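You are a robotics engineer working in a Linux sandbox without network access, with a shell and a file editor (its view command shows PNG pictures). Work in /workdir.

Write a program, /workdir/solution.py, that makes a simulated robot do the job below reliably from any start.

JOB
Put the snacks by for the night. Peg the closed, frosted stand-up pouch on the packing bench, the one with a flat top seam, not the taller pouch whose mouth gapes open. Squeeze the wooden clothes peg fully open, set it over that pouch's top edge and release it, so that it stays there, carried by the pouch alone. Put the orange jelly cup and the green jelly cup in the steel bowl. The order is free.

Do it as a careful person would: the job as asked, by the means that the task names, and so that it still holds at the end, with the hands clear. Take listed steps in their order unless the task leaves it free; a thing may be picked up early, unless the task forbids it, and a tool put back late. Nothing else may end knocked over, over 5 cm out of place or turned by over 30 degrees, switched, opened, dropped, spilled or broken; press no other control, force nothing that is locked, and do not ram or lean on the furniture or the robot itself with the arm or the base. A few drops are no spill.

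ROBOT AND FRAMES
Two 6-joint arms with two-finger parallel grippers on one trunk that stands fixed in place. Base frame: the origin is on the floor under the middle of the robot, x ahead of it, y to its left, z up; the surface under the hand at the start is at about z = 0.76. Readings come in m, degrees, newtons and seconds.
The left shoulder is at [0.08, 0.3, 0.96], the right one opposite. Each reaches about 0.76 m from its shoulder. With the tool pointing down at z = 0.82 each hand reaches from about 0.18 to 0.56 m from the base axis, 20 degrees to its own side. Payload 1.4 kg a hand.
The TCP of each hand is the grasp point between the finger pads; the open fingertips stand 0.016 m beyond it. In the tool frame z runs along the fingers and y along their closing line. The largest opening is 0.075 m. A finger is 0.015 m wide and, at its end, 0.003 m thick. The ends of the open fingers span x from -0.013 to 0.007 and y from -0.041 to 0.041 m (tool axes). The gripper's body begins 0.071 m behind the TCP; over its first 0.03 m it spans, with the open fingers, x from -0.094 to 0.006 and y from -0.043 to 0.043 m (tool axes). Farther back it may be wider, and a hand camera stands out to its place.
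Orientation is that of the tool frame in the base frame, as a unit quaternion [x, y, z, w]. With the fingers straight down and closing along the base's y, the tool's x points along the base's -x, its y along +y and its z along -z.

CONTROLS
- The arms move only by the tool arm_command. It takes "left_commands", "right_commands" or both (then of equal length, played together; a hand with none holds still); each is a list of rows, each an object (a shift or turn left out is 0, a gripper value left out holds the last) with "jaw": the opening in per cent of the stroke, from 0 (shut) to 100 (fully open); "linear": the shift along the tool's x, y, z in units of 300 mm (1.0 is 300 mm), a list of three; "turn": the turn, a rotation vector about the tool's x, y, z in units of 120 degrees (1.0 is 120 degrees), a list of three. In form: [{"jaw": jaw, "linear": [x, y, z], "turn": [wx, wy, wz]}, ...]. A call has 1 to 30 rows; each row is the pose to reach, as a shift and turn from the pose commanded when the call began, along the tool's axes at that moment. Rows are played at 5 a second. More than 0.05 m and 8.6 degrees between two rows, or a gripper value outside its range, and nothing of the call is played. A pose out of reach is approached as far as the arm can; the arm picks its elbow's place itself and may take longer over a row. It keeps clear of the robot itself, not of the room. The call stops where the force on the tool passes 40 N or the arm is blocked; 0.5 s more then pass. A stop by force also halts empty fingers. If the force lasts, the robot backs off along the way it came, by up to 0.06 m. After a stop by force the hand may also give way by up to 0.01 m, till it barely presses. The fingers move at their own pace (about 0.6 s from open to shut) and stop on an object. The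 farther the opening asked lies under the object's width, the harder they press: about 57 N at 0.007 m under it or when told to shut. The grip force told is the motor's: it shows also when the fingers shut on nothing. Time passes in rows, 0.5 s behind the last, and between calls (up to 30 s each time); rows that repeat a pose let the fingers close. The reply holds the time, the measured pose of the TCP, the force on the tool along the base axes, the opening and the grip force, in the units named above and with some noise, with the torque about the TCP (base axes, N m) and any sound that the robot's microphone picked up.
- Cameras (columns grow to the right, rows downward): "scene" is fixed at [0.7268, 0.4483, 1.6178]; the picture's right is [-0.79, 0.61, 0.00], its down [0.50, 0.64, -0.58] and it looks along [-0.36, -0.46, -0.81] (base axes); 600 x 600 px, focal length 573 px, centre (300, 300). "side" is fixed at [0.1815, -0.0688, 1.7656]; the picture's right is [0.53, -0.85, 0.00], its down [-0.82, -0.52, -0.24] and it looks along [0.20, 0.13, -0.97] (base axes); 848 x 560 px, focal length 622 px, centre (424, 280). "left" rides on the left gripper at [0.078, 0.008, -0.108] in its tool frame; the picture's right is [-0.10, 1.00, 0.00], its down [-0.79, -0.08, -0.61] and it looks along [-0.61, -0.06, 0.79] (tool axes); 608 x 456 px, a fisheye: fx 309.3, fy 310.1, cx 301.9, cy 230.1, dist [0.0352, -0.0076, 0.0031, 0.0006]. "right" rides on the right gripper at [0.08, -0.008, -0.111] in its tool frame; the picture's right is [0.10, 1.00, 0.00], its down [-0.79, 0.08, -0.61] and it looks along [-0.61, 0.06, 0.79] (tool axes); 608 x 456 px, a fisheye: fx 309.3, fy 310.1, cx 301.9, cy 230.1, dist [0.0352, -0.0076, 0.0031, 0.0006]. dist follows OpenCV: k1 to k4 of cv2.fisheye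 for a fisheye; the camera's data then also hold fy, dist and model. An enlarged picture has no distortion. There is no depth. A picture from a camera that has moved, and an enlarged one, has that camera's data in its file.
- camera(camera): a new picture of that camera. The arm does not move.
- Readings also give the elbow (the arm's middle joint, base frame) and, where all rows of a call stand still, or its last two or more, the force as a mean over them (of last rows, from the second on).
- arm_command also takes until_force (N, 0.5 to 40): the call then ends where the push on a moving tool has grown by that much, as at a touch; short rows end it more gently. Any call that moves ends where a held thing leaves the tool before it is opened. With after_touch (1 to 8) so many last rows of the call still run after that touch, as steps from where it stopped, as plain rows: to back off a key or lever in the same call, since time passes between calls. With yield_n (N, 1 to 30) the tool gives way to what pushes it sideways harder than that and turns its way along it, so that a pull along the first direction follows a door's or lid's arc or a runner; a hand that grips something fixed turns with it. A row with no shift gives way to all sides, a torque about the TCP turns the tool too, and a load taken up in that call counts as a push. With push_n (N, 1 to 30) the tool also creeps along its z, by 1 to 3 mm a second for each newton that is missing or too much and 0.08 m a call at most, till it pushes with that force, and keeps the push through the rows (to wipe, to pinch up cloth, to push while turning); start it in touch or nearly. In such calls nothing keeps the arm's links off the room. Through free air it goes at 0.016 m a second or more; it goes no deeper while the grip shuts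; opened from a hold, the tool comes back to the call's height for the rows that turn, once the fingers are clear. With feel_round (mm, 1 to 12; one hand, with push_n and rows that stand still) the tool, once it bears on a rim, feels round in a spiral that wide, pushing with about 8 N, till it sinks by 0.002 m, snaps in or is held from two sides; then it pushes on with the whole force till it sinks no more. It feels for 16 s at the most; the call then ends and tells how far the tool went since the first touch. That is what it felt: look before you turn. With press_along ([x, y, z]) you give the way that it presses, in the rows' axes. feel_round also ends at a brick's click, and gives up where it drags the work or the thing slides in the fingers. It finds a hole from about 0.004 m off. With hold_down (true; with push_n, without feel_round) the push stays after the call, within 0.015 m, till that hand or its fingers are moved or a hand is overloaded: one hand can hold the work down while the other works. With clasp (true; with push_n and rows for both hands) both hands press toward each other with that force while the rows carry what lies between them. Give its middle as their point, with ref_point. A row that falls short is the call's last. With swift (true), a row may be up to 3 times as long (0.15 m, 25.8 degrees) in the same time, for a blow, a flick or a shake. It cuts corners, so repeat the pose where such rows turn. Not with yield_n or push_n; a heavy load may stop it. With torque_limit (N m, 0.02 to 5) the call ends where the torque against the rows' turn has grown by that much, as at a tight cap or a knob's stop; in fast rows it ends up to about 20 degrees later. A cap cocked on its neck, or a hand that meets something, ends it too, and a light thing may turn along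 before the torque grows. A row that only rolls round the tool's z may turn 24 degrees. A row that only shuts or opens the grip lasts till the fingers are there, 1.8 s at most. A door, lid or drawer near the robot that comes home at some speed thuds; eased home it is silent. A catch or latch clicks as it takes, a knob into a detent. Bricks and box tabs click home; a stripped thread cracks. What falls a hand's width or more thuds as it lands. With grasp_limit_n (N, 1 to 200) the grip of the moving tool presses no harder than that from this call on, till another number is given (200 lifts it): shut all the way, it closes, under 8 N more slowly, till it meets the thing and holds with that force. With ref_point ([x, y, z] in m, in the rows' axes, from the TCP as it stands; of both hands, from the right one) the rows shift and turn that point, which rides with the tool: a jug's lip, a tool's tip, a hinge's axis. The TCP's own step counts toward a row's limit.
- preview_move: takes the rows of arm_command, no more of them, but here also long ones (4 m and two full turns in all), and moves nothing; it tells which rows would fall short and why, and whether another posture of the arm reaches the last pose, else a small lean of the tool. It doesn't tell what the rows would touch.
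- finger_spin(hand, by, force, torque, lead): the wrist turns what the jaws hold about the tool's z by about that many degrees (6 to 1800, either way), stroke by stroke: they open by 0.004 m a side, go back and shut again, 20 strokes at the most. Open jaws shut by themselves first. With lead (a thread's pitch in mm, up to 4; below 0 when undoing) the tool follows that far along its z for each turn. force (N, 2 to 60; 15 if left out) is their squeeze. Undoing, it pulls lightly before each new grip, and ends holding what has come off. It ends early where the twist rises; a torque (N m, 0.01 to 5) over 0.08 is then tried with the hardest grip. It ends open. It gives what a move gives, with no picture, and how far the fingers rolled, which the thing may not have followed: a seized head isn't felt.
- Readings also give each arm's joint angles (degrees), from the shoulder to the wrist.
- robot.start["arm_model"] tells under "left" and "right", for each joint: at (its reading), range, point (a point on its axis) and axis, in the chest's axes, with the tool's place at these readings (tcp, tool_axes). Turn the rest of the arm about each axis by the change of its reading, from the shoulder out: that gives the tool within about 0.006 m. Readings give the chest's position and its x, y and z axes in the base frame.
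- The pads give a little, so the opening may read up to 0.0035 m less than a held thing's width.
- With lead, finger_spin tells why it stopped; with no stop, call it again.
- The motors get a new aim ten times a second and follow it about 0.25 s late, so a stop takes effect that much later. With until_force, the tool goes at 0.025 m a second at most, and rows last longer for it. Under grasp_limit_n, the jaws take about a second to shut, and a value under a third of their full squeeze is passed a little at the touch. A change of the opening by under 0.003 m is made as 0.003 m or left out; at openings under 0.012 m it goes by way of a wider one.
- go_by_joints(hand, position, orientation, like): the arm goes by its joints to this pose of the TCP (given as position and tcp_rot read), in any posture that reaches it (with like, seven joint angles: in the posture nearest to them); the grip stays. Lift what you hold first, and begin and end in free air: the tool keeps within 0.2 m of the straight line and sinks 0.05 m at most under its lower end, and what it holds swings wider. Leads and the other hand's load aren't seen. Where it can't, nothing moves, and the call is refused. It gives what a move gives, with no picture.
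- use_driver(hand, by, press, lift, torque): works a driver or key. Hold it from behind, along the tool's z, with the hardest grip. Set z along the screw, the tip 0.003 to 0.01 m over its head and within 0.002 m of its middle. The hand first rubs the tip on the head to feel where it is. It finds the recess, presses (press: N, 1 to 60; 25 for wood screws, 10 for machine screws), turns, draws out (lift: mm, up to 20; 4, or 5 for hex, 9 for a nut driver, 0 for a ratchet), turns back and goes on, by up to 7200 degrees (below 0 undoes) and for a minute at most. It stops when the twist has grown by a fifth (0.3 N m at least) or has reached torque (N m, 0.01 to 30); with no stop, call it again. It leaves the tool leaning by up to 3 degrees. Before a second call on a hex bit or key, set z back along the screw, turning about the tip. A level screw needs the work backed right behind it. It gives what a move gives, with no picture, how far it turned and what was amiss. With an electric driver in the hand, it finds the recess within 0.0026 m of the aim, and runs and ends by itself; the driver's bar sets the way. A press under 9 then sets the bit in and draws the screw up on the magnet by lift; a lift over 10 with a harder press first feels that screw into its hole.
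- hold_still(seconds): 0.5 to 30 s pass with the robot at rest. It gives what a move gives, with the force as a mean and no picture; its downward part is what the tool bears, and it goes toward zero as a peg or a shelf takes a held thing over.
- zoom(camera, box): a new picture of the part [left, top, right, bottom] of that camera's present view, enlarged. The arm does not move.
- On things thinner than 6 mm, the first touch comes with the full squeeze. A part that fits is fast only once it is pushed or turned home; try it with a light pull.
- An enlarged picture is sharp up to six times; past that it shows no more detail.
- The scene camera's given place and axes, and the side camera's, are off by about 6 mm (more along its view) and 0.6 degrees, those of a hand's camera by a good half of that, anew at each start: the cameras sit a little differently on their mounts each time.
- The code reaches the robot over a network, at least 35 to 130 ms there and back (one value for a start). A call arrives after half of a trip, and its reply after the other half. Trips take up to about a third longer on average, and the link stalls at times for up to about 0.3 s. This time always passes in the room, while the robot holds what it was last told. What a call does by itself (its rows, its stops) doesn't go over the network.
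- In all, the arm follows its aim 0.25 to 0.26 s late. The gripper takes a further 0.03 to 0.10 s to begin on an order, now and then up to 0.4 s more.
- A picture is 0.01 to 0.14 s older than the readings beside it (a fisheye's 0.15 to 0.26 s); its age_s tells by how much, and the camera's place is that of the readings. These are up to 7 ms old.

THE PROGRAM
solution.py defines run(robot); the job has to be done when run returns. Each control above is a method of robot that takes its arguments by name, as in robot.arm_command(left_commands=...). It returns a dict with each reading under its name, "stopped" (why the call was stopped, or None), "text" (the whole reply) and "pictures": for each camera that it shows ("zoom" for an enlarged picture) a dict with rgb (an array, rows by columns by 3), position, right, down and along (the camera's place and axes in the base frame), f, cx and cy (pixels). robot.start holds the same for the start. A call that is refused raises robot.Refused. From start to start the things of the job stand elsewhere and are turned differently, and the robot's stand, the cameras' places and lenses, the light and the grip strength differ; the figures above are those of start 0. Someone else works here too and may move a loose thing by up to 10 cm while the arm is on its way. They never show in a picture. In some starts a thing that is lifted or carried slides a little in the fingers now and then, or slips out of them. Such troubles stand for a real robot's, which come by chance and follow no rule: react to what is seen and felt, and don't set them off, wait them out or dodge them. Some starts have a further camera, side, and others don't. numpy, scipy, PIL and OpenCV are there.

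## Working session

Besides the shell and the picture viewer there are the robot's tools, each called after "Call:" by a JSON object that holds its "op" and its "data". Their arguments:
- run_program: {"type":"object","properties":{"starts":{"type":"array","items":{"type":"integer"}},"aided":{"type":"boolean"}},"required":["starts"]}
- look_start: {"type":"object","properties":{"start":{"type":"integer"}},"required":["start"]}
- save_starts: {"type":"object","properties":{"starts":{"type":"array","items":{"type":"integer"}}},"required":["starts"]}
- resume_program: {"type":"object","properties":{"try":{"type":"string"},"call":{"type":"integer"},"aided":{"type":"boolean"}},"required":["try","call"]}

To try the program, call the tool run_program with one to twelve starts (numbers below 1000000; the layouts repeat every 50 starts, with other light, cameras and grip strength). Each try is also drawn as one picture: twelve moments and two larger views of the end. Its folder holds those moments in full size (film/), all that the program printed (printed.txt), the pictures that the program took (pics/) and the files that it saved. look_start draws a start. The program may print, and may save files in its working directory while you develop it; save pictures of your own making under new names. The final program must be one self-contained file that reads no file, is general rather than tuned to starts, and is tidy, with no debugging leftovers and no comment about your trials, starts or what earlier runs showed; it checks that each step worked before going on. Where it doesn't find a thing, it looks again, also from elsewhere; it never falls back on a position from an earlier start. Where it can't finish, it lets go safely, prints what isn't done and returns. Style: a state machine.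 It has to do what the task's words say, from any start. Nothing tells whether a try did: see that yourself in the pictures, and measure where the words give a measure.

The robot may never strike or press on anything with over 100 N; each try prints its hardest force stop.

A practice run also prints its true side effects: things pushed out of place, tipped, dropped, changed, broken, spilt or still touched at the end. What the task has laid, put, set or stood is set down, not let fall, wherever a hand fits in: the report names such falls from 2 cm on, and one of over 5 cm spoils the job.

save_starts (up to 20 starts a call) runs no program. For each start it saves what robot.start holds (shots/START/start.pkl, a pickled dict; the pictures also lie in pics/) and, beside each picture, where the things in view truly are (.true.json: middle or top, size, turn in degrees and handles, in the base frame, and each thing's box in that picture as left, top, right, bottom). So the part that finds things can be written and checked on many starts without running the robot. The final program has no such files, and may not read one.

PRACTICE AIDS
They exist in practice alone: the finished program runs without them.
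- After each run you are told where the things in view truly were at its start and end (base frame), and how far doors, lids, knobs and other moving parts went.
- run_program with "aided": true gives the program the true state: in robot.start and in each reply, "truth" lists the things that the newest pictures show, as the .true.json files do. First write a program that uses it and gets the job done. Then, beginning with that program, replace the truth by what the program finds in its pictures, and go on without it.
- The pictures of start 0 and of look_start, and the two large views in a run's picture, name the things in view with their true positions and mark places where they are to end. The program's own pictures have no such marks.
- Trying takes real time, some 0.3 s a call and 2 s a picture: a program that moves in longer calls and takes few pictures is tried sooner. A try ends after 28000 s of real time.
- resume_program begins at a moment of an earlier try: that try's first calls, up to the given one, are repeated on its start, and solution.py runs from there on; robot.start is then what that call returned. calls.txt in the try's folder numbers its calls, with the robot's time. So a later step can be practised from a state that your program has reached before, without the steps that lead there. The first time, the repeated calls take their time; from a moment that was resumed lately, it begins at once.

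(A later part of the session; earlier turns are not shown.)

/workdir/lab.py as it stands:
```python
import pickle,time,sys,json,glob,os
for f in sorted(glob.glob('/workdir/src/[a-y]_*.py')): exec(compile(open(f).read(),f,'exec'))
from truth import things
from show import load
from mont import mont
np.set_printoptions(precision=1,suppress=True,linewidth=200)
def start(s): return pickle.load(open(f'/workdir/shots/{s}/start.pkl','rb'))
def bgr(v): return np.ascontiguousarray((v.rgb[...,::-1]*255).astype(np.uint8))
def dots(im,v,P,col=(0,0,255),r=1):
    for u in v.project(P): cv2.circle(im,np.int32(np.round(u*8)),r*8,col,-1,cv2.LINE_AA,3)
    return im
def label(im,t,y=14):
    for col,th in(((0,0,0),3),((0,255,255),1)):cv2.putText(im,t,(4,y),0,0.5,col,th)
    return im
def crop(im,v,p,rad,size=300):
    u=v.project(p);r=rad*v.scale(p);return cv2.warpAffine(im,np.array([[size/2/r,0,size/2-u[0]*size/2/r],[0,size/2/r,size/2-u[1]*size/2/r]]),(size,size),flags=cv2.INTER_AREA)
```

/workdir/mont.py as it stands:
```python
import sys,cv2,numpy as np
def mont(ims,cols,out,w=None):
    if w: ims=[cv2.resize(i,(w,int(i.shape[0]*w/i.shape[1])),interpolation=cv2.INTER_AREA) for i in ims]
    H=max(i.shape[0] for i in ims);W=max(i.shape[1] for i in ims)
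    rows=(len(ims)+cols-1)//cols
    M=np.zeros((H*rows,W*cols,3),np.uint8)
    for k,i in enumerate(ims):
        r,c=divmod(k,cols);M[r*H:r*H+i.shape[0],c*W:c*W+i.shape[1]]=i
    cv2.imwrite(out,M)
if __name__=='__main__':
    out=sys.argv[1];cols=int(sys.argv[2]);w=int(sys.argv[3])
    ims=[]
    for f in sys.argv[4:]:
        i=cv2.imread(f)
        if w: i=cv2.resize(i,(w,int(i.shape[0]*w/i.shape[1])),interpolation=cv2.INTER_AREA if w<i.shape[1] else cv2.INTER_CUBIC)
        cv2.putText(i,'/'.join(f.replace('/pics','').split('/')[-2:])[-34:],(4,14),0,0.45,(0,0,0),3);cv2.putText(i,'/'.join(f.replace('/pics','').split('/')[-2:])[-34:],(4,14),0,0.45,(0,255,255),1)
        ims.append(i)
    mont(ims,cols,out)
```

Call:
{"op": "run_program", "data": {"starts": [215,216,217,218,219,220,221,222], "aided": true}}

```text
start 215: the program ran to its end; ended at 410 s after 236 calls; force stops 0; side effects: none; picture: runs/107_start215/film.png
truly, at the start (base frame, m): clothes peg jaw middle [0.395, -0.043, 0.769], turned to -0.0 degrees (shut 0.0, open 12.0); clothes peg middle [0.4, -0.044, 0.763], turned 172.0 degrees; green wafer roll pouch middle [0.597, 0.082, 0.84], turned 99.0 degrees; jelly cup middle [0.346, 0.289, 0.771], turned 157.0 degrees; steel mixing bowl middle [0.67, -0.193, 0.805], turned 73.0 degrees; jelly cup middle [0.266, -0.139, 0.771], turned 14.0 degrees; memo pad middle [0.529, 0.28, 0.764], turned -110.0 degrees; sealer timer dial middle [0.511, -0.415, 0.791], turned to 0.0 degrees (shut 0.0, open 240.0); clear wrapper middle [0.571, 0.311, 0.76], its own corners [[0.538, 0.349, 0.76], [0.53, 0.28, 0.76], [0.605, 0.272, 0.76], [0.612, 0.341, 0.76]], 100% lying open; sealer arm middle [0.663, -0.42, 0.902], turned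 to -0.0 degrees (shut 0.0, open 20.0); heat sealer middle [0.68, -0.42, 0.809], turned -90.0 degrees; tea carton flap middle [0.677, 0.162, 0.768], turned to 52.0 degrees (shut 0.0, open 88.0); foil tea packet middle [0.745, 0.167, 0.77], turned 94.0 degrees; tea carton middle [0.743, 0.167, 0.772], turned 94.0 degrees; spiral biscuit middle [0.802, 0.413, 0.791], turned 128.0 degrees; spiral biscuit middle [0.807, 0.387, 0.777], turned 137.0 degrees
truly, at the end (base frame, m): clothes peg jaw middle [0.585, 0.103, 0.948], turned to 7.3 degrees (shut 0.0, open 12.0); clothes peg middle [0.591, 0.104, 0.953], turned 25.0 degrees; green wafer roll pouch middle [0.597, 0.082, 0.84], turned 100.0 degrees; jelly cup middle [0.675, -0.216, 0.775], turned 74.0 degrees; steel mixing bowl middle [0.67, -0.193, 0.805], turned 73.0 degrees; jelly cup middle [0.663, -0.17, 0.775], turned -48.0 degrees; sealer timer dial middle [0.511, -0.415, 0.791], turned to 0.0 degrees (shut 0.0, open 240.0); memo pad middle [0.529, 0.28, 0.764], turned -110.0 degrees; clear wrapper middle [0.571, 0.311, 0.76], its own corners [[0.538, 0.349, 0.76], [0.53, 0.28, 0.76], [0.605, 0.272, 0.76], [0.612, 0.341, 0.76]], 100% lying open; sealer arm middle [0.663, -0.42, 0.902], turned to -0.0 degrees (shut 0.0, open 20.0); heat sealer middle [0.68, -0.42, 0.809], turned -90.0 degrees; tea carton flap middle [0.677, 0.162, 0.768], turned to 52.0 degrees (shut 0.0, open 88.0)
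truly, parts that move: clothes peg jaw turns from 0 (shut) to 12 (open) degrees: -0 at the start, -0 to 12 on the way, 7.3 at the end; sealer timer dial turns from 0 (shut) to 240 (open) degrees: 0 at the start, 0 to 0 on the way, 0 at the end; sealer arm turns from 0 (shut) to 20 (open) degrees: -0 at the start, -0 to -0 on the way, -0 at the end; tea carton flap turns from 0 (shut) to 88 (open) degrees: 52 at the start, 52 to 52 on the way, 52 at the end
All done.

start 216: the program ran to its end; ended at 497 s after 275 calls; force stops 0; side effects: none; picture: runs/107_start216/film.png
truly, at the start (base frame, m): clothes peg jaw middle [0.43, 0.088, 0.769], turned to -0.0 degrees (shut 0.0, open 12.0); clothes peg middle [0.425, 0.087, 0.763], turned 9.0 degrees; green wafer roll pouch middle [0.549, 0.181, 0.84], turned -66.0 degrees; jelly cup middle [0.364, 0.317, 0.771], turned -86.0 degrees; steel mixing bowl middle [0.658, -0.167, 0.805], turned -7.0 degrees; jelly cup middle [0.362, -0.155, 0.771], turned -140.0 degrees; sealer timer dial middle [0.511, -0.365, 0.791], turned to 0.0 degrees (shut 0.0, open 240.0); memo pad middle [0.529, 0.33, 0.764], turned -110.0 degrees; clear wrapper middle [0.571, 0.361, 0.76], its own corners [[0.538, 0.399, 0.76], [0.53, 0.33, 0.76], [0.605, 0.322, 0.76], [0.612, 0.391, 0.76]], 100% lying open; sealer arm middle [0.663, -0.37, 0.902], turned to -0.0 degrees (shut 0.0, open 20.0); heat sealer middle [0.68, -0.37, 0.809], turned -90.0 degrees; tea carton flap middle [0.677, 0.212, 0.768], turned to 52.0 degrees (shut 0.0, open 88.0); foil tea packet middle [0.745, 0.217, 0.77], turned 94.0 degrees; tea carton middle [0.743, 0.217, 0.772], turned 94.0 degrees; spiral biscuit middle [0.807, 0.437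, 0.777], turned 137.0 degrees; spiral biscuit middle [0.802, 0.463, 0.791], turned 128.0 degrees
truly, at the end (base frame, m): clothes peg jaw middle [0.534, 0.206, 0.948], turned to 5.6 degrees (shut 0.0, open 12.0); clothes peg middle [0.54, 0.209, 0.953], turned 94.0 degrees; green wafer roll pouch middle [0.549, 0.181, 0.84], turned -66.0 degrees; jelly cup middle [0.665, -0.193, 0.775], turned -105.0 degrees; steel mixing bowl middle [0.659, -0.169, 0.805], turned -6.0 degrees; jelly cup middle [0.653, -0.151, 0.775], turned -143.0 degrees; sealer timer dial middle [0.511, -0.365, 0.791], turned to 0.0 degrees (shut 0.0, open 240.0); memo pad middle [0.529, 0.33, 0.764], turned -110.0 degrees; sealer arm middle [0.663, -0.37, 0.902], turned to -0.0 degrees (shut 0.0, open 20.0); clear wrapper middle [0.571, 0.361, 0.76], its own corners [[0.538, 0.399, 0.76], [0.53, 0.33, 0.76], [0.605, 0.322, 0.76], [0.612, 0.391, 0.76]], 100% lying open; heat sealer middle [0.68, -0.37, 0.809], turned -90.0 degrees; tea carton flap middle [0.677, 0.212, 0.768], turned to 52.0 degrees (shut 0.0, open 88.0)
truly, parts that move: clothes peg jaw turns from 0 (shut) to 12 (open) degrees: -0 at the start, -0 to 12 on the way, 5.6 at the end; sealer timer dial turns from 0 (shut) to 240 (open) degrees: 0 at the start, 0 to 0 on the way, 0 at the end; sealer arm turns from 0 (shut) to 20 (open) degrees: -0 at the start, -0 to -0 on the way, -0 at the end; tea carton flap turns from 0 (shut) to 88 (open) degrees: 52 at the start, 52 to 52 on the way, 52 at the end
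no side
take: the green cup is not where it was
feel_edge: the pouch is not where it was
All done.

start 217: the program ran to its end; ended at 380 s after 234 calls; force stops 0; side effects: none; picture: runs/107_start217/film.png
truly, at the start (base frame, m): clothes peg jaw middle [0.446, 0.053, 0.769], turned to -0.0 degrees (shut 0.0, open 12.0); clothes peg middle [0.444, 0.057, 0.763], turned -61.0 degrees; green wafer roll pouch middle [0.571, 0.064, 0.84], turned 60.0 degrees; jelly cup middle [0.465, 0.22, 0.771], turned -48.0 degrees; steel mixing bowl middle [0.648, -0.15, 0.805], turned -145.0 degrees; jelly cup middle [0.311, -0.082, 0.771], turned 146.0 degrees; memo pad middle [0.579, 0.28, 0.764], turned -110.0 degrees; sealer timer dial middle [0.561, -0.415, 0.791], turned to 0.0 degrees (shut 0.0, open 240.0); clear wrapper middle [0.621, 0.311, 0.76], its own corners [[0.588, 0.349, 0.76], [0.58, 0.28, 0.76], [0.655, 0.272, 0.76], [0.662, 0.341, 0.76]], 100% lying open; sealer arm middle [0.713, -0.42, 0.902], turned to -0.0 degrees (shut 0.0, open 20.0); heat sealer middle [0.73, -0.42, 0.809], turned -90.0 degrees; tea carton flap middle [0.727, 0.162, 0.768], turned to 52.0 degrees (shut 0.0, open 88.0); foil tea packet middle [0.795, 0.167, 0.77], turned 94.0 degrees; tea carton middle [0.793, 0.167, 0.772], turned 94.0 degrees
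truly, at the end (base frame, m): clothes peg jaw middle [0.561, 0.054, 0.949], turned to 6.7 degrees (shut 0.0, open 12.0); clothes peg middle [0.567, 0.052, 0.954], turned -88.0 degrees; green wafer roll pouch middle [0.571, 0.064, 0.84], turned 60.0 degrees; jelly cup middle [0.651, -0.172, 0.775], turned -17.0 degrees; steel mixing bowl middle [0.648, -0.15, 0.805], turned -145.0 degrees; jelly cup middle [0.633, -0.133, 0.775], turned 106.0 degrees; sealer timer dial middle [0.561, -0.415, 0.791], turned to 0.0 degrees (shut 0.0, open 240.0); memo pad middle [0.579, 0.28, 0.764], turned -110.0 degrees; sealer arm middle [0.713, -0.42, 0.902], turned to -0.0 degrees (shut 0.0, open 20.0); clear wrapper middle [0.621, 0.311, 0.76], its own corners [[0.588, 0.349, 0.76], [0.58, 0.28, 0.76], [0.655, 0.272, 0.76], [0.662, 0.341, 0.76]], 100% lying open
truly, parts that move: clothes peg jaw turns from 0 (shut) to 12 (open) degrees: -0 at the start, -0 to 12 on the way, 6.7 at the end; sealer timer dial turns from 0 (shut) to 240 (open) degrees: 0 at the start, 0 to 0 on the way, 0 at the end; sealer arm turns from 0 (shut) to 20 (open) degrees: -0 at the start, -0 to -0 on the way, -0 at the end; tea carton flap turns from 0 (shut) to 88 (open) degrees: 52 at the start, 52 to 52 on the way, 52 at the end
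take: the orange cup is not where it was
All done.

start 218: the program ran to its end; ended at 375 s after 215 calls; force stops 0; side effects: none; picture: runs/107_start218/film.png
truly, at the start (base frame, m): clothes peg jaw middle [0.416, -0.041, 0.769], turned to -0.0 degrees (shut 0.0, open 12.0); clothes peg middle [0.412, -0.039, 0.763], turned -31.0 degrees; green wafer roll pouch middle [0.536, 0.065, 0.84], turned 71.0 degrees; jelly cup middle [0.365, 0.192, 0.771], turned 28.0 degrees; steel mixing bowl middle [0.752, -0.238, 0.805], turned -132.0 degrees; jelly cup middle [0.438, -0.099, 0.771], turned 165.0 degrees; memo pad middle [0.629, 0.23, 0.764], turned -110.0 degrees; sealer timer dial middle [0.611, -0.465, 0.791], turned to 0.0 degrees (shut 0.0, open 240.0); clear wrapper middle [0.671, 0.261, 0.76], its own corners [[0.638, 0.299, 0.76], [0.63, 0.23, 0.76], [0.705, 0.222, 0.76], [0.712, 0.291, 0.76]], 100% lying open; sealer arm middle [0.763, -0.47, 0.902], turned to -0.0 degrees (shut 0.0, open 20.0); heat sealer middle [0.78, -0.47, 0.809], turned -90.0 degrees; tea carton flap middle [0.777, 0.112, 0.768], turned to 52.0 degrees (shut 0.0, open 88.0)
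truly, at the end (base frame, m): clothes peg jaw middle [0.526, 0.048, 0.948], turned to 6.3 degrees (shut 0.0, open 12.0); clothes peg middle [0.533, 0.047, 0.953], turned -85.0 degrees; green wafer roll pouch middle [0.536, 0.065, 0.84], turned 71.0 degrees; jelly cup middle [0.731, -0.206, 0.777], turned 96.0 degrees; steel mixing bowl middle [0.751, -0.237, 0.805], turned -131.0 degrees; jelly cup middle [0.727, -0.251, 0.775], turned 176.0 degrees; sealer timer dial middle [0.611, -0.465, 0.791], turned to 0.0 degrees (shut 0.0, open 240.0); memo pad middle [0.629, 0.23, 0.764], turned -110.0 degrees; clear wrapper middle [0.671, 0.261, 0.76], its own corners [[0.638, 0.299, 0.76], [0.63, 0.23, 0.76], [0.705, 0.222, 0.76], [0.712, 0.291, 0.76]], 100% lying open
truly, parts that move: clothes peg jaw turns from 0 (shut) to 12 (open) degrees: -0 at the start, -0 to 12 on the way, 6.3 at the end; sealer timer dial turns from 0 (shut) to 240 (open) degrees: 0 at the start, 0 to 0 on the way, 0 at the end; sealer arm turns from 0 (shut) to 20 (open) degrees: -0 at the start, -0 to -0 on the way, -0 at the end; tea carton flap turns from 0 (shut) to 88 (open) degrees: 52 at the start, 52 to 52 on the way, 52 at the end
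no side
All done.

start 219: the program ran to its end; ended at 409 s after 246 calls; force stops 0; side effects: none; picture: runs/107_start219/film.png
truly, at the start (base frame, m): clothes peg jaw middle [0.447, 0.04, 0.769], turned to -0.0 degrees (shut 0.0, open 12.0); clothes peg middle [0.451, 0.042, 0.763], turned -154.0 degrees; green wafer roll pouch middle [0.554, 0.132, 0.84], turned 96.0 degrees; jelly cup middle [0.358, 0.133, 0.771], turned -118.0 degrees; steel mixing bowl middle [0.704, -0.132, 0.805], turned 143.0 degrees; jelly cup middle [0.433, -0.022, 0.771], turned 2.0 degrees; sealer timer dial middle [0.561, -0.365, 0.791], turned to 0.0 degrees (shut 0.0, open 240.0); memo pad middle [0.579, 0.33, 0.764], turned -110.0 degrees; clear wrapper middle [0.621, 0.361, 0.76], its own corners [[0.588, 0.399, 0.76], [0.58, 0.33, 0.76], [0.655, 0.322, 0.76], [0.662, 0.391, 0.76]], 100% lying open; sealer arm middle [0.713, -0.37, 0.902], turned to -0.0 degrees (shut 0.0, open 20.0); heat sealer middle [0.73, -0.37, 0.809], turned -90.0 degrees; tea carton flap middle [0.727, 0.212, 0.768], turned to 52.0 degrees (shut 0.0, open 88.0); foil tea packet middle [0.795, 0.217, 0.77], turned 94.0 degrees; tea carton middle [0.793, 0.217, 0.772], turned 94.0 degrees
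truly, at the end (base frame, m): clothes peg jaw middle [0.55, 0.159, 0.948], turned to 7.4 degrees (shut 0.0, open 12.0); clothes peg middle [0.543, 0.157, 0.952], turned 92.0 degrees; green wafer roll pouch middle [0.554, 0.132, 0.84], turned 98.0 degrees; jelly cup middle [0.722, -0.149, 0.775], turned -129.0 degrees; steel mixing bowl middle [0.703, -0.133, 0.805], turned 146.0 degrees; jelly cup middle [0.703, -0.108, 0.775], turned -42.0 degrees; sealer timer dial middle [0.561, -0.365, 0.791], turned to 0.0 degrees (shut 0.0, open 240.0); memo pad middle [0.579, 0.33, 0.764], turned -110.0 degrees; sealer arm middle [0.713, -0.37, 0.902], turned to -0.0 degrees (shut 0.0, open 20.0); clear wrapper middle [0.621, 0.361, 0.76], its own corners [[0.588, 0.399, 0.76], [0.58, 0.33, 0.76], [0.655, 0.322, 0.76], [0.662, 0.391, 0.76]], 100% lying open
truly, parts that move: clothes peg jaw turns from 0 (shut) to 12 (open) degrees: -0 at the start, -0 to 12 on the way, 7.4 at the end; sealer timer dial turns from 0 (shut) to 240 (open) degrees: 0 at the start, 0 to 0 on the way, 0 at the end; sealer arm turns from 0 (shut) to 20 (open) degrees: -0 at the start, -0 to -0 on the way, -0 at the end; tea carton flap turns from 0 (shut) to 88 (open) degrees: 52 at the start, 52 to 52 on the way, 52 at the end
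take: the green cup is not where it was
   STOP stopped in row 9 (left hand): the held thing left the tool; the commanded pose is now the measured one
relay: the left arm stopped: stopped in row 9 (left hand): the held thing left the tool; the commanded pose is now the measured one
All done.

start 220: the program ran to its end; ended at 589 s after 310 calls; force stops 0; side effects: none; picture: runs/107_start220/film.png
truly, at the start (base frame, m): clothes peg jaw middle [0.522, 0.078, 0.769], turned to -0.0 degrees (shut 0.0, open 12.0); clothes peg middle [0.52, 0.082, 0.763], turned -66.0 degrees; green wafer roll pouch middle [0.656, 0.102, 0.84], turned -53.0 degrees; jelly cup middle [0.456, 0.054, 0.771], turned -99.0 degrees; steel mixing bowl middle [0.676, -0.166, 0.805], turned 35.0 degrees; jelly cup middle [0.422, -0.086, 0.771], turned -158.0 degrees; sealer timer dial middle [0.561, -0.415, 0.791], turned to 0.0 degrees (shut 0.0, open 240.0); memo pad middle [0.579, 0.28, 0.764], turned -110.0 degrees; clear wrapper middle [0.621, 0.311, 0.76], its own corners [[0.588, 0.349, 0.76], [0.58, 0.28, 0.76], [0.655, 0.272, 0.76], [0.662, 0.341, 0.76]], 100% lying open; sealer arm middle [0.713, -0.42, 0.902], turned to -0.0 degrees (shut 0.0, open 20.0); heat sealer middle [0.73, -0.42, 0.809], turned -90.0 degrees; tea carton flap middle [0.727, 0.162, 0.768], turned to 52.0 degrees (shut 0.0, open 88.0); foil tea packet middle [0.795, 0.167, 0.77], turned 94.0 degrees; tea carton middle [0.793, 0.167, 0.772], turned 94.0 degrees
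truly, at the end (base frame, m): clothes peg jaw middle [0.638, 0.118, 0.947], turned to 6.1 degrees (shut 0.0, open 12.0); clothes peg middle [0.643, 0.122, 0.952], turned 118.0 degrees; green wafer roll pouch middle [0.654, 0.101, 0.84], turned -53.0 degrees; jelly cup middle [0.681, -0.191, 0.775], turned -112.0 degrees; steel mixing bowl middle [0.676, -0.167, 0.805], turned 35.0 degrees; jelly cup middle [0.665, -0.147, 0.775], turned 163.0 degrees; sealer timer dial middle [0.561, -0.415, 0.791], turned to 0.0 degrees (shut 0.0, open 240.0); memo pad middle [0.579, 0.28, 0.764], turned -110.0 degrees; clear wrapper middle [0.621, 0.311, 0.76], its own corners [[0.588, 0.349, 0.76], [0.58, 0.28, 0.76], [0.655, 0.272, 0.76], [0.662, 0.341, 0.76]], 100% lying open; sealer arm middle [0.713, -0.42, 0.902], turned to -0.0 degrees (shut 0.0, open 20.0)
truly, parts that move: clothes peg jaw turns from 0 (shut) to 12 (open) degrees: -0 at the start, -0 to 12 on the way, 6.1 at the end; sealer timer dial turns from 0 (shut) to 240 (open) degrees: 0 at the start, 0 to 0 on the way, 0 at the end; sealer arm turns from 0 (shut) to 20 (open) degrees: -0 at the start, -0 to -0 on the way, -0 at the end; tea carton flap turns from 0 (shut) to 88 (open) degrees: 52 at the start, 52 to 52 on the way, 52 at the end
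no side
take: the green cup is not where it was
take: the peg is not where it was
take: the peg is not where it was
All done.

start 221: the program ran to its end; ended at 335 s after 195 calls; force stops 0; side effects: none; picture: runs/107_start221/film.png
truly, at the start (base frame, m): clothes peg jaw middle [0.428, -0.01, 0.769], turned to -0.0 degrees (shut 0.0, open 12.0); clothes peg middle [0.424, -0.012, 0.763], turned 30.0 degrees; green wafer roll pouch middle [0.557, 0.031, 0.84], turned 31.0 degrees; jelly cup middle [0.402, 0.076, 0.771], turned -82.0 degrees; steel mixing bowl middle [0.476, -0.237, 0.805], turned 113.0 degrees; jelly cup middle [0.282, -0.322, 0.771], turned 170.0 degrees; memo pad middle [0.529, 0.23, 0.764], turned -110.0 degrees; sealer timer dial middle [0.511, -0.465, 0.791], turned to 0.0 degrees (shut 0.0, open 240.0); clear wrapper middle [0.571, 0.261, 0.76], its own corners [[0.538, 0.299, 0.76], [0.53, 0.23, 0.76], [0.605, 0.222, 0.76], [0.612, 0.291, 0.76]], 100% lying open; sealer arm middle [0.663, -0.47, 0.902], turned to -0.0 degrees (shut 0.0, open 20.0); heat sealer middle [0.68, -0.47, 0.809], turned -90.0 degrees; tea carton flap middle [0.677, 0.112, 0.768], turned to 52.0 degrees (shut 0.0, open 88.0); foil tea packet middle [0.745, 0.117, 0.77], turned 94.0 degrees; tea carton middle [0.743, 0.117, 0.772], turned 94.0 degrees; spiral biscuit middle [0.802, 0.363, 0.791], turned 128.0 degrees; spiral biscuit middle [0.807, 0.337, 0.777], turned 137.0 degrees
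truly, at the end (base frame, m): clothes peg jaw middle [0.542, 0.027, 0.949], turned to 6.3 degrees (shut 0.0, open 12.0); clothes peg middle [0.546, 0.022, 0.954], turned -130.0 degrees; green wafer roll pouch middle [0.557, 0.031, 0.84], turned 31.0 degrees; jelly cup middle [0.474, -0.257, 0.775], turned -53.0 degrees; steel mixing bowl middle [0.476, -0.237, 0.805], turned 113.0 degrees; jelly cup middle [0.46, -0.222, 0.775], turned -177.0 degrees; sealer timer dial middle [0.511, -0.465, 0.791], turned to 0.0 degrees (shut 0.0, open 240.0); memo pad middle [0.529, 0.23, 0.764], turned -110.0 degrees; sealer arm middle [0.663, -0.47, 0.902], turned to -0.0 degrees (shut 0.0, open 20.0); clear wrapper middle [0.571, 0.261, 0.76], its own corners [[0.538, 0.299, 0.76], [0.53, 0.23, 0.76], [0.605, 0.222, 0.76], [0.612, 0.291, 0.76]], 100% lying open; heat sealer middle [0.68, -0.47, 0.809], turned -90.0 degrees
truly, parts that move: clothes peg jaw turns from 0 (shut) to 12 (open) degrees: -0 at the start, -0 to 12 on the way, 6.3 at the end; sealer timer dial turns from 0 (shut) to 240 (open) degrees: 0 at the start, 0 to 0 on the way, 0 at the end; sealer arm turns from 0 (shut) to 20 (open) degrees: -0 at the start, -0 to -0 on the way, -0 at the end; tea carton flap turns from 0 (shut) to 88 (open) degrees: 52 at the start, 52 to 52 on the way, 52 at the end
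All done.

start 222: the program ran to its end; ended at 372 s after 215 calls; force stops 0; side effects: none; picture: runs/107_start222/film.png
truly, at the start (base frame, m): clothes peg jaw middle [0.4, -0.084, 0.769], turned to -0.0 degrees (shut 0.0, open 12.0); clothes peg middle [0.396, -0.082, 0.763], turned -23.0 degrees; green wafer roll pouch middle [0.604, 0.025, 0.84], turned -121.0 degrees; jelly cup middle [0.292, -0.01, 0.771], turned 32.0 degrees; steel mixing bowl middle [0.658, -0.204, 0.805], turned 42.0 degrees; jelly cup middle [0.244, -0.189, 0.771], turned -96.0 degrees; memo pad middle [0.529, 0.23, 0.764], turned -110.0 degrees; clear wrapper middle [0.571, 0.261, 0.76], its own corners [[0.538, 0.299, 0.76], [0.53, 0.23, 0.76], [0.605, 0.222, 0.76], [0.612, 0.291, 0.76]], 100% lying open; sealer timer dial middle [0.511, -0.465, 0.791], turned to 0.0 degrees (shut 0.0, open 240.0); sealer arm middle [0.663, -0.47, 0.902], turned to -0.0 degrees (shut 0.0, open 20.0); heat sealer middle [0.68, -0.47, 0.809], turned -90.0 degrees; tea carton flap middle [0.677, 0.112, 0.768], turned to 52.0 degrees (shut 0.0, open 88.0); tea carton middle [0.743, 0.117, 0.772], turned 94.0 degrees; spiral biscuit middle [0.802, 0.363, 0.791], turned 128.0 degrees; spiral biscuit middle [0.801, 0.36, 0.778], turned -111.0 degrees; spiral biscuit middle [0.807, 0.337, 0.777], turned 137.0 degrees
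truly, at the end (base frame, m): clothes peg jaw middle [0.592, 0.002, 0.95], turned to 7.0 degrees (shut 0.0, open 12.0); clothes peg middle [0.598, 0.0, 0.954], turned -126.0 degrees; green wafer roll pouch middle [0.604, 0.025, 0.84], turned -121.0 degrees; jelly cup middle [0.666, -0.244, 0.783], turned 31.0 degrees; steel mixing bowl middle [0.658, -0.204, 0.805], turned 42.0 degrees; jelly cup middle [0.648, -0.194, 0.775], turned -180.0 degrees; sealer timer dial middle [0.511, -0.465, 0.791], turned to 0.0 degrees (shut 0.0, open 240.0); memo pad middle [0.529, 0.23, 0.764], turned -110.0 degrees; sealer arm middle [0.663, -0.47, 0.902], turned to -0.0 degrees (shut 0.0, open 20.0); clear wrapper middle [0.571, 0.261, 0.76], its own corners [[0.538, 0.299, 0.76], [0.53, 0.23, 0.76], [0.605, 0.222, 0.76], [0.612, 0.291, 0.76]], 100% lying open; heat sealer middle [0.68, -0.47, 0.809], turned -90.0 degrees
truly, parts that move: clothes peg jaw turns from 0 (shut) to 12 (open) degrees: -0 at the start, -0 to 12 on the way, 7 at the end; sealer timer dial turns from 0 (shut) to 240 (open) degrees: 0 at the start, 0 to 0 on the way, 0 at the end; sealer arm turns from 0 (shut) to 20 (open) degrees: -0 at the start, -0 to -0 on the way, -0 at the end; tea carton flap turns from 0 (shut) to 88 (open) degrees: 52 at the start, 52 to 52 on the way, 52 at the end
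no side
All done.
```

```bash
cd /workdir && grep -n -B7 "take: the" runs/107_start220/log.txt | cut -c1-210; echo; grep -n -B7 "take: the" runs/106_start211/log.txt | cut -c1-210; echo; grep -n -B7 "take: no hand" runs/106_start212/log.txt | cut -c1-210
```

```text
19-  [15] #11 scene peg q=0.95 at [522.5  88.5 763.4] err [ 2.5  6.5 -2.6] yaw -179.1 ttilt 0
20-  [17] #12 right green q=1.00 at [427.8 -83.6 759.4] err [ 5.8  2.4 -0.6] yaw 158.4 ttilt 0 intool [ 33.3   0.8 210.4] up [ 2.2 -0.5 57.3]
21-  [17] trim_cameras [ 1.8 -3.6  0. ]
22-[17] t=12.1 TAKE ['green cup', 'orange cup', 'peg'] right
23-  [18] grip right (0.052,) -> 0.0521 F=0.1
24-  [20] #13 right green q=0.00 at [427.8 -83.6 760. ] err [76.8 10.4  0. ] yaw 160.4 ttilt 0 intool [ 2.9  0.  71.8] up [ 0.   0.  57.3]
25-  [20] #14 right green q=0.90 at [355.  -90.4 755.3] err [ 4.   3.6 -4.7] yaw 161.9 ttilt 0 intool [67.2 30.7 54.4] up [-2.1  0.6 57.3]
26:take: the green cup is not where it was
--
139-[105] t=136.0 TAKE ['peg'] left
140-  [105] onto_bench left 0.63
141-  [105] onto_bench right 0.64
142-  [105] onto_bench right 0.28
143-  [106] grip left (0.028,) -> 0.0286 F=0.0
144-  [108] #67 left peg q=0.56 at [520.4  81.8 766.8] err [ 0.4 -0.2  0.8] yaw 178.6 ttilt 0 intool [-19.7   0.8  69.1] up [-0.1 57.3  1. ]
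145-  [108] #68 left peg q=0.60 at [524.2  75.8 748.8] err [  4.2  -6.2 -17.2] yaw 178.9 ttilt 0 intool [-25.1   1.4  87.7] up [ 4.6 57.1 -0.2]
146:take: the peg is not where it was
--
163-  fork 0.661
164-  fork -0.661
165-[119] t=157.1 TAKE ['peg'] left
166-  [119] onto_bench left 0.37
167-  [120] grip left (0.028,) -> 0.0286 F=0.1
168-  [122] #76 left peg q=0.41 at [526.1  80.2 760.3] err [ 6.1 -1.8 -5.7] yaw -172.4 ttilt 0 intool [-23.1  -3.4  79.4] up [-3.6 56.6 -8. ]
169-  [122] #77 left peg q=0.65 at [521.4  82.2 766.3] err [1.4 0.2 0.3] yaw -179.5 ttilt 0 intool [-20.1  -6.3  72.7] up [-1.1 56.9  6.9]
170:take: the peg is not where it was

220-[165] t=246.5 TAKE ['peg'] left
221-  [165] onto_bench left -0.61
222-  [165] onto_bench left -0.72
223-  [165] onto_bench right -2.72
224-  [166] grip left (0.028,) -> 0.028 F=0.1
225-  [168] #93 left peg q=0.69 at [442.9 -33.  769. ] err [  0.9 -14.    1. ] yaw 175.9 ttilt 90 intool [-21.7  11.8  70.3] up [ 6.8 56.9 -0.2]
226-  [168] #94 left peg q=0.69 at [443.2 -32.8 768.5] err [  1.2 -13.8   0.5] yaw 175.9 ttilt 90 intool [-22.   11.8  70.9] up [ 6.4 56.9 -0.3]
227:take: the peg is not where it was

258-  [190] #113 scene peg q=0.26 at [572.3 167.4 764.4] err [166.3  86.4  -1.6] yaw 80.2 ttilt 0
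259-  [192] #114 left peg q=1.00 at [409.3  70.2 770.5] err [  3.3 -10.8   4.5] yaw -1.9 ttilt 0 intool [ 30.9 -25.6 139.5] up [-1.8 -1.3 57.3]
260-  fork 0.683
261-  fork -0.683
262-  fork 0.131
263-  fork -0.131
264-[193] t=294.3 TAKE ['peg'] left
265:take: no hand can get at the peg
```

View /workdir/runs/107_start220/film.png

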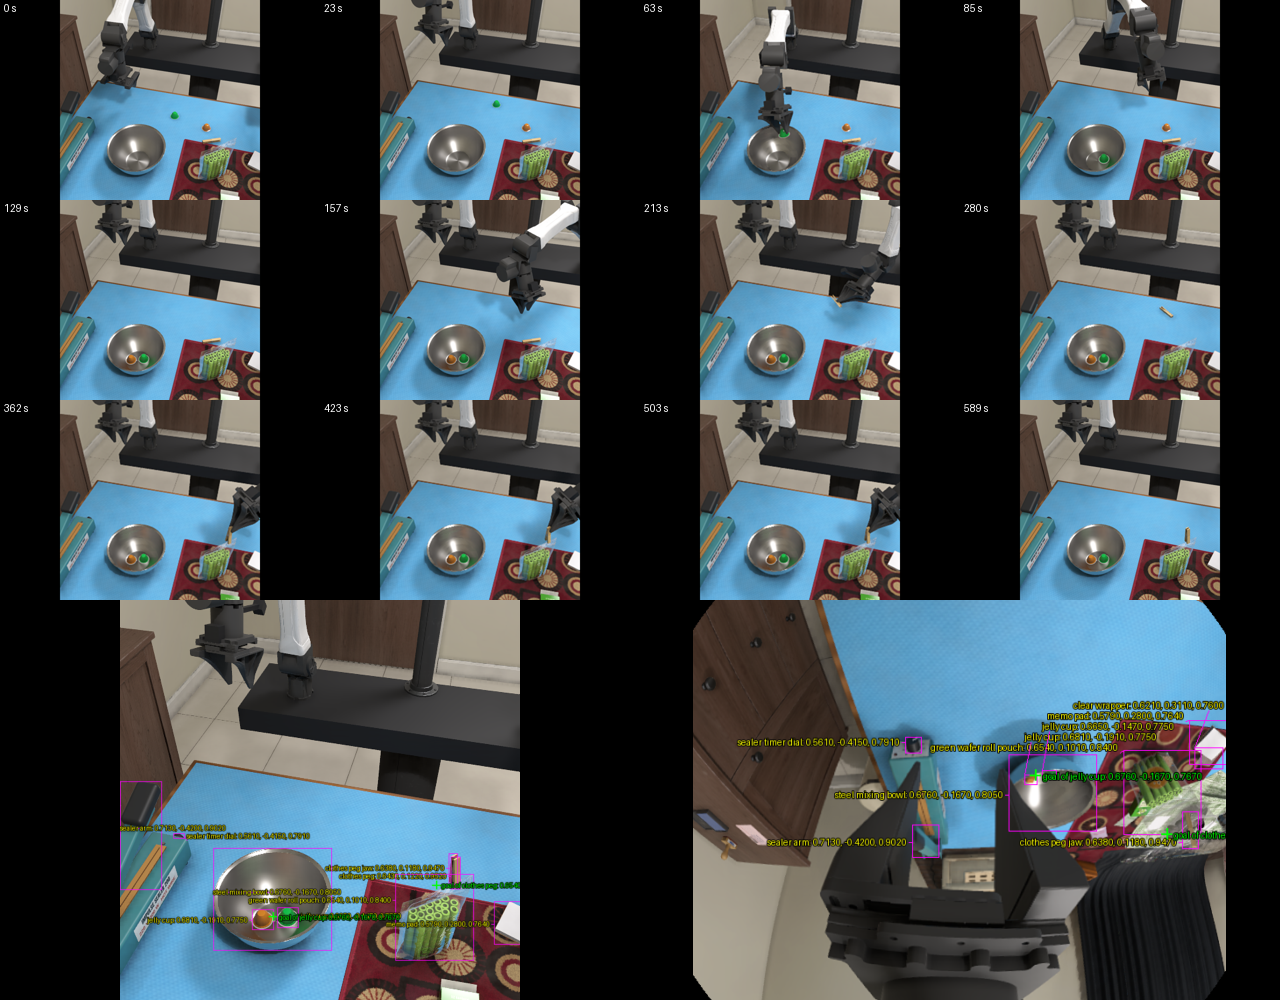

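```bash
cd /workdir && python3 mont.py v/m1.jpg 3 420 runs/107_start220/fit067*.jpg runs/107_start220/fit068*.jpg runs/107_start220/fit077*.jpg runs/106_start211/fit093*.jpg $(ls runs/107_start220/fit08[4-9]*left_peg*.jpg | head -2); ls runs/107_start220/fit0[89]*.jpg; sed -n 255,300p runs/106_start212/log.txt | cut -c1-200
```

```text
runs/107_start220/fit084_left_peg_0.82.jpg
runs/107_start220/fit085_left_peg_0.98.jpg
runs/107_start220/fit086_left_peg_0.97.jpg
runs/107_start220/fit087_left_peg_0.98.jpg
runs/107_start220/fit088_left_peg_0.98.jpg
runs/107_start220/fit089_left_peg_0.97.jpg
runs/107_start220/fit090_left_peg_0.97.jpg
runs/107_start220/fit091_left_peg_0.98.jpg
runs/107_start220/fit092_left_peg_0.97.jpg
runs/107_start220/fit093_left_peg_0.99.jpg
runs/107_start220/fit094_left_peg_0.99.jpg
  [185] vantage right -2.55
  [187] #111 side bowl q=1.00 at [ 606.4 -184.3  852.7] err [-9.6 15.7  2.7] yaw -109.9 ttilt 0
  [188] #112 side pouch q=1.00 at [485.3 119.7 869.5] err [-7.7 16.7  5. ] yaw -0.8 ttilt 0
  [190] #113 scene peg q=0.26 at [572.3 167.4 764.4] err [166.3  86.4  -1.6] yaw 80.2 ttilt 0
  [192] #114 left peg q=1.00 at [409.3  70.2 770.5] err [  3.3 -10.8   4.5] yaw -1.9 ttilt 0 intool [ 30.9 -25.6 139.5] up [-1.8 -1.3 57.3]
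  fork 0.683
  fork -0.683
  fork 0.131
  fork -0.131
[193] t=294.3 TAKE ['peg'] left
take: no hand can get at the peg
[193] t=294.3 RECOVER ['peg'] left
[194] t=300.8 CHOOSE ['peg'] left
  [195] #115 side bowl q=1.00 at [ 606.6 -184.3  852.6] err [-9.4 15.7  2.6] yaw -109.9 ttilt 0
  [196] #116 side pouch q=1.00 at [485.5 119.8 869.1] err [-7.5 16.8  4.6] yaw -0.7 ttilt 0
  [197] #117 side peg q=0.99 at [400.6  99.1 767.3] err [-5.4 18.1  1.3] yaw -0.9 ttilt 0
[197] t=300.8 INSPECT ['peg'] left
  [197] choose_taker left
  [197] vantage left -3.43
  [197] vantage right -3.98
  [199] #118 side bowl q=1.00 at [ 606.5 -184.3  852.7] err [-9.5 15.7  2.7] yaw -109.9 ttilt 0
  [200] #119 side pouch q=1.00 at [485.5 119.8 869. ] err [-7.5 16.8  4.5] yaw -0.8 ttilt 0
  [202] #120 scene peg q=0.30 at [573.1 167.3 764.4] err [167.1  86.3  -1.6] yaw 80.1 ttilt 0
  [204] #121 left peg q=1.00 at [408.6  67.6 771.3] err [  2.6 -13.4   5.3] yaw -2.6 ttilt 0 intool [ 12.7  -6.6 146.8] up [-3.7 -2.5 57.1]
  fork 0.641
  fork -0.641
  fork 0.030
  fork -0.030
[205] t=307.0 TAKE ['peg'] left
  [205] onto_bench left -1.10
  [206] grip left (0.028,) -> 0.0284 F=0.1
  [208] #122 left peg q=1.00 at [409.2  71.  768.2] err [  3.2 -10.    2.2] yaw -0.9 ttilt 0 intool [-5.4 -2.  70.3] up [-1.7  0.6 57.3]
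  [208] #123 left peg q=1.00 at [409.2  71.  768.1] err [  3.2 -10.    2.1] yaw -0.9 ttilt 0 intool [-5.4 -2.  70.3] up [-1.7  0.6 57.3]
  [209] line left left [-0.1  1.2 -0.8  0.  -0.1  0.1] F=[-4.2, 2.8, 0.9] w=0.0284
  [210] #124 left peg q=1.00 at [408.6  71.3 767.8] err [ 2.6 -9.7  1.8] yaw -0.8 ttilt 0 intool [-10.1  -1.6  67.3] up [-1.7 -0.1 57.3]
  [210] #125 left peg q=1.00 at [408.6  71.2 767.7] err [ 2.6 -9.8  1.7] yaw -0.8 ttilt 0 intool [-10.1  -1.6  67.4] up [-1.7 -0.1 57.3]
  [211] line left left [ 0.9 -2.3  1.7  0.3  0.2  0.1] F=[0.1, -0.2, 1.8] w=0.0284
  [212] line left left [-1.   0.5 -1.5  0.2 -0.  -0. ] F=[-1.0, -2.5, 1.9] w=0.0284
[212] t=320.1 CLOSE_IN ['peg'] left
  [213] #126 left peg q=1.00 at [407.9  71.2 767.5] err [ 1.9 -9.8  1.5] yaw -0.9 ttilt 0 intool [-11.3  -2.3  36.5] up [-1.8 -0.4 57.3]
  [213] #127 left peg q=1.00 at [407.9  71.2 767.5] err [ 1.9 -9.8  1.5] yaw -0.9 ttilt 0 intool [-11.3  -2.3  36.5] up [-1.8 -0.4 57.3]
  [214] line left left [-0.9  1.  -1.2 -0.5 -0.1 -0.2] F=[-1.8, 0.2, 1.3] w=0.0284
  [215] #128 left peg q=1.00 at [407.5  71.3 766.9] err [ 1.5 -9.7  0.9] yaw -1.0 ttilt 0 intool [-11.1  -1.1  17.2] up [-1.7 -0.4 57.3]
  [215] #129 left peg q=1.00 at [407.5  71.3 766.8] err [ 1.5 -9.7  0.8] yaw -1.0 ttilt 0 intool [-11.2  -1.1  17.2] up [-1.7 -0.4 57.3]
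[215] t=322.7 LIFT ['peg'] left
  [216] grip left (0, 200) -> 0.0094 F=52.7 z=766.5
```

View /workdir/v/m1.jpg

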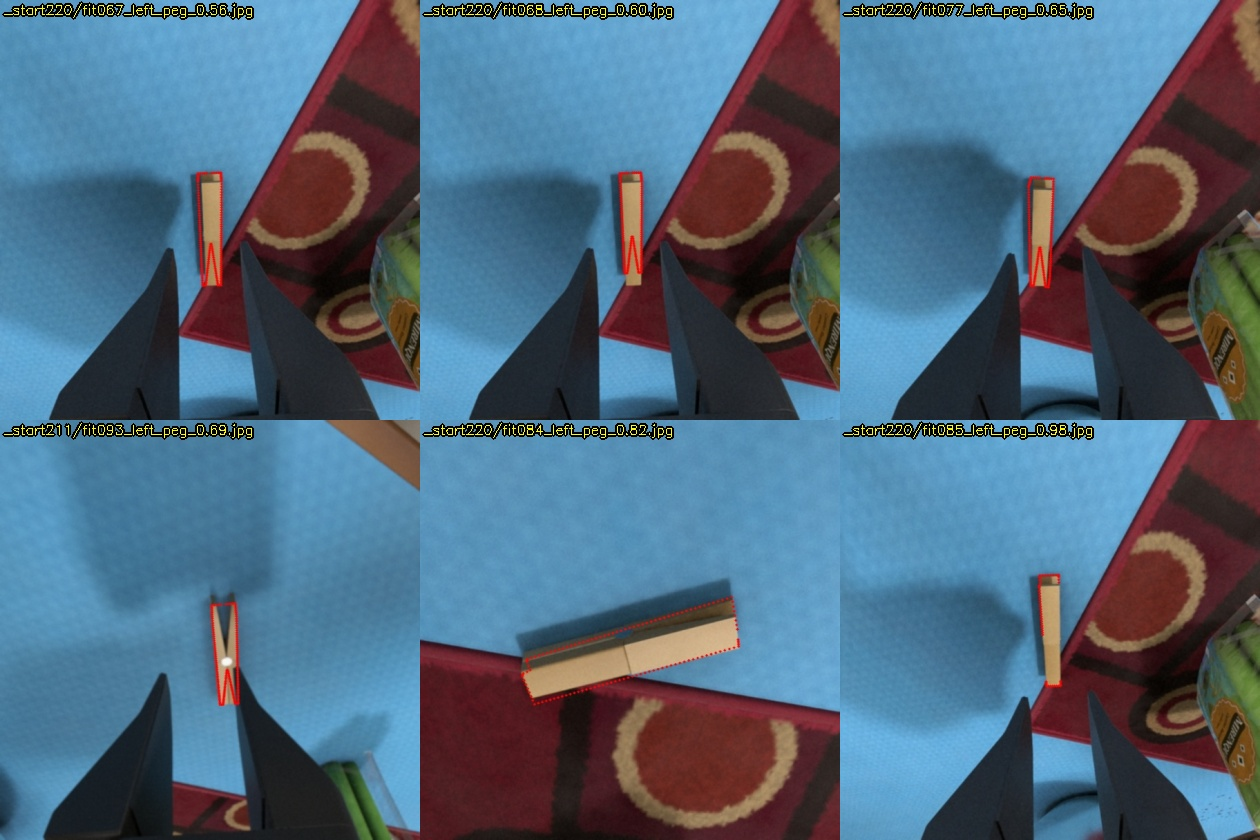

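```bash
cd /workdir && sed -n 126,139p runs/107_start220/log.txt | cut -c1-200; sed -n 152,166p runs/107_start220/log.txt | cut -c1-200; grep -A5 "#84 " runs/107_start220/log.txt | cut -c1-200; echo; sed -n 210,240p runs/106_start211/log.txt | cut -c1-200; ls runs/107_start220/pics | sed -n 1,5p; cat t20.py; cat t66.py | head -40
```

```text
[98] t=128.8 INSPECT ['peg'] right
  [98] choose_taker left
  [98] vantage left -0.57
  [98] vantage right -0.33
  [100] #63 scene bowl q=1.00 at [ 680.9 -163.9  850.2] err [4.9 3.1 0.2] yaw -35.7 ttilt 0
  [101] #64 scene pouch q=1.00 at [659.  104.7 864.1] err [ 3.   2.7 -0.4] yaw -0.4 ttilt 0
  [102] #65 scene peg q=0.95 at [522.   85.4 763.5] err [ 2.   3.4 -2.5] yaw -179.1 ttilt 0
  [104] #66 left peg q=0.68 at [518.6  81.9 771.2] err [-1.4 -0.1  5.2] yaw -178.1 ttilt 0 intool [-27.   -2.5 187.5] up [-1.3 -2.4 57.2]
  [104] trim_cameras [-1.4 -4.   0. ]
  fork -0.435
  fork 0.435
  fork 0.497
  fork -0.497
[105] t=136.0 TAKE ['peg'] left
[112] t=151.4 INSPECT ['peg'] left
  [112] choose_taker left
  [112] vantage left -0.60
  [112] vantage right -0.33
  [114] #72 scene bowl q=1.00 at [ 680.2 -164.7  850.3] err [4.2 2.3 0.3] yaw -35.6 ttilt 0
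  [115] #73 scene pouch q=1.00 at [658.4 103.8 864.4] err [ 2.4  1.8 -0.1] yaw -0.4 ttilt 0
  [116] #74 scene peg q=0.95 at [521.3  84.5 763.7] err [ 1.3  2.5 -2.3] yaw -179.0 ttilt 0
  [118] #75 left peg q=0.69 at [524.9  86.8 763.1] err [ 4.9  4.8 -2.9] yaw -173.2 ttilt 0 intool [-11.8  -3.3 141.5] up [ 3.5 -0.9 57.2]
  [118] trim_cameras [-0.7 -3.6  0. ]
  fork -0.301
  fork 0.301
  fork 0.661
  fork -0.661
[119] t=157.1 TAKE ['peg'] left
  [119] onto_bench left 0.37
  [132] #84 left peg q=0.82 at [521.3  84.7 765.4] err [ 1.3  2.7 -0.6] yaw -177.6 ttilt 0 intool [ 42.4  -2.5 152.4] up [ 3.2 -6.3 56.9]
  [132] trim_cameras [-0.8 -3.6  0. ]
  fork -0.636
  fork 0.636
  fork 0.014
  fork -0.014

  [158] vantage right -0.60
  [160] #89 scene bowl q=1.00 at [ 712.7 -183.9  854.5] err [  7.7 -10.9   4.5] yaw 139.8 ttilt 0
  [161] #90 scene pouch q=1.00 at [552.3 129.2 872.2] err [12.3 -8.8  7.7] yaw -0.7 ttilt 0
  [162] #91 scene peg q=0.89 at [444.1 -24.7 764.4] err [ 2.1 -5.7 -3.6] yaw -1.3 ttilt 90
  [164] #92 left peg q=0.93 at [444.3 -43.1 780.8] err [  2.3 -24.1  12.8] yaw -3.4 ttilt 90 intool [-40.1 -18.  187.1] up [ 3.1  5.9 56.9]
  [164] trim_cameras [  7.6 -17.4   0. ]
  fork -0.004
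  fork 0.004
  fork -0.076
  fork 0.076
[165] t=246.5 TAKE ['peg'] left
  [165] onto_bench left -0.61
  [165] onto_bench left -0.72
  [165] onto_bench right -2.72
  [166] grip left (0.028,) -> 0.028 F=0.1
  [168] #93 left peg q=0.69 at [442.9 -33.  769. ] err [  0.9 -14.    1. ] yaw 175.9 ttilt 90 intool [-21.7  11.8  70.3] up [ 6.8 56.9 -0.2]
  [168] #94 left peg q=0.69 at [443.2 -32.8 768.5] err [  1.2 -13.8   0.5] yaw 175.9 ttilt 90 intool [-22.   11.8  70.9] up [ 6.4 56.9 -0.3]
take: the peg is not where it was
[168] t=256.9 RECOVER ['peg'] left
[169] t=262.7 CHOOSE ['peg'] left
  [170] #95 scene bowl q=1.00 at [ 712.7 -187.6  854.3] err [  7.7 -14.6   4.3] yaw 140.4 ttilt 0
  [171] #96 scene pouch q=1.00 at [552.2 125.5 872. ] err [ 12.2 -12.5   7.5] yaw -0.7 ttilt 0
  [172] #97 scene peg q=0.90 at [446.9 -28.8 768.1] err [ 4.9 -9.8  0.1] yaw -0.7 ttilt 90
[172] t=262.7 INSPECT ['peg'] left
  [172] choose_taker left
  [172] vantage left -0.64
  [172] vantage right -0.60
  [174] #98 scene bowl q=1.00 at [ 712.7 -187.7  854.2] err [  7.7 -14.7   4.2] yaw 140.4 ttilt 0
  [175] #99 scene pouch q=1.00 at [552.1 125.5 871.8] err [ 12.1 -12.5   7.3] yaw -0.8 ttilt 0
  [176] #100 scene peg q=0.90 at [443.8 -28.4 764. ] err [ 1.8 -9.4 -4. ] yaw -1.4 ttilt 90
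  [178] #101 left peg q=0.88 at [449.4 -47.4 782.4] err [  7.4 -28.4  14.4] yaw -16.7 ttilt 90 intool [  7.3  12.3 206.3] up [-5.7 -1.2 57. ]
000_left.json
000_left.png
000_right.json
000_right.png
000_scene.json
from lab import *
import pickle,sys
def load(p):
    d=pickle.load(open(p,'rb'));v=View(d['data'],d['gain']);v.frame=d['frame'];return d,v
if __name__=='__main__':
  ims=[]
  for p in sys.argv[1:]:
    d,v=load(p);g=d['a'][0]
    w,h=wood_masks(v,v.scale(at(g)))
    im=(v.rgb[...,::-1]*255).astype(np.uint8).copy()
    c=cv2.findContours(np.uint8(w),cv2.RETR_LIST,cv2.CHAIN_APPROX_NONE)[0];cv2.drawContours(im,c,-1,(0,255,0),1)
    for u in v.project(carry(g,outline(v,peg_slats(),g,.002))):cv2.circle(im,np.int32(u),1,(0,0,255),-1)
    ims.append(cv2.resize(im,(600,600)))
    for s in (-.12,-.06,0,.06,.12):
        o,q=fit_peg(v,pose(s*(at(g)-at(v.frame)))@g,*d['a'][1:]);print(s,round(q,2),at(o)*1000)
  cv2.imwrite('v/m.png',np.hstack(ims))
from t20 import *
from PIL import Image
run='runs/105_start207'
gain=white_balance(dict(pickle.load(open(run+'/fit052.pkl','rb'))['data'],rgb=np.array(Image.open(run+'/pics/000_right.png').convert('RGB'))))
print(gain*100)
for n in (52,71,72,86,284,293,302,304,312,331):
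    d=pickle.load(open(f'{run}/fit{n:03d}.pkl','rb'));v=View(d['data'],gain);v.frame=d['frame']
    P,q=fit_lying_peg(v,*d['a']);t=d['truth'][0]
    r=rough_pegs(v,at(P),0.12)
    print(n,round(d['out'][1],2),'->',round(q,2),(at(P)-t['centre'])*1000,'rough',[round(norm((at(x)-t['centre'])[:2])*1000) for x in r],'fork',[round(float(fork_evidence(v,P@turn(X,a))),2) for a in (0,90)], 'yaw',round(heading(P)-t['yaw']),'tt',t['tilt'],'up',P[2,:3])
```

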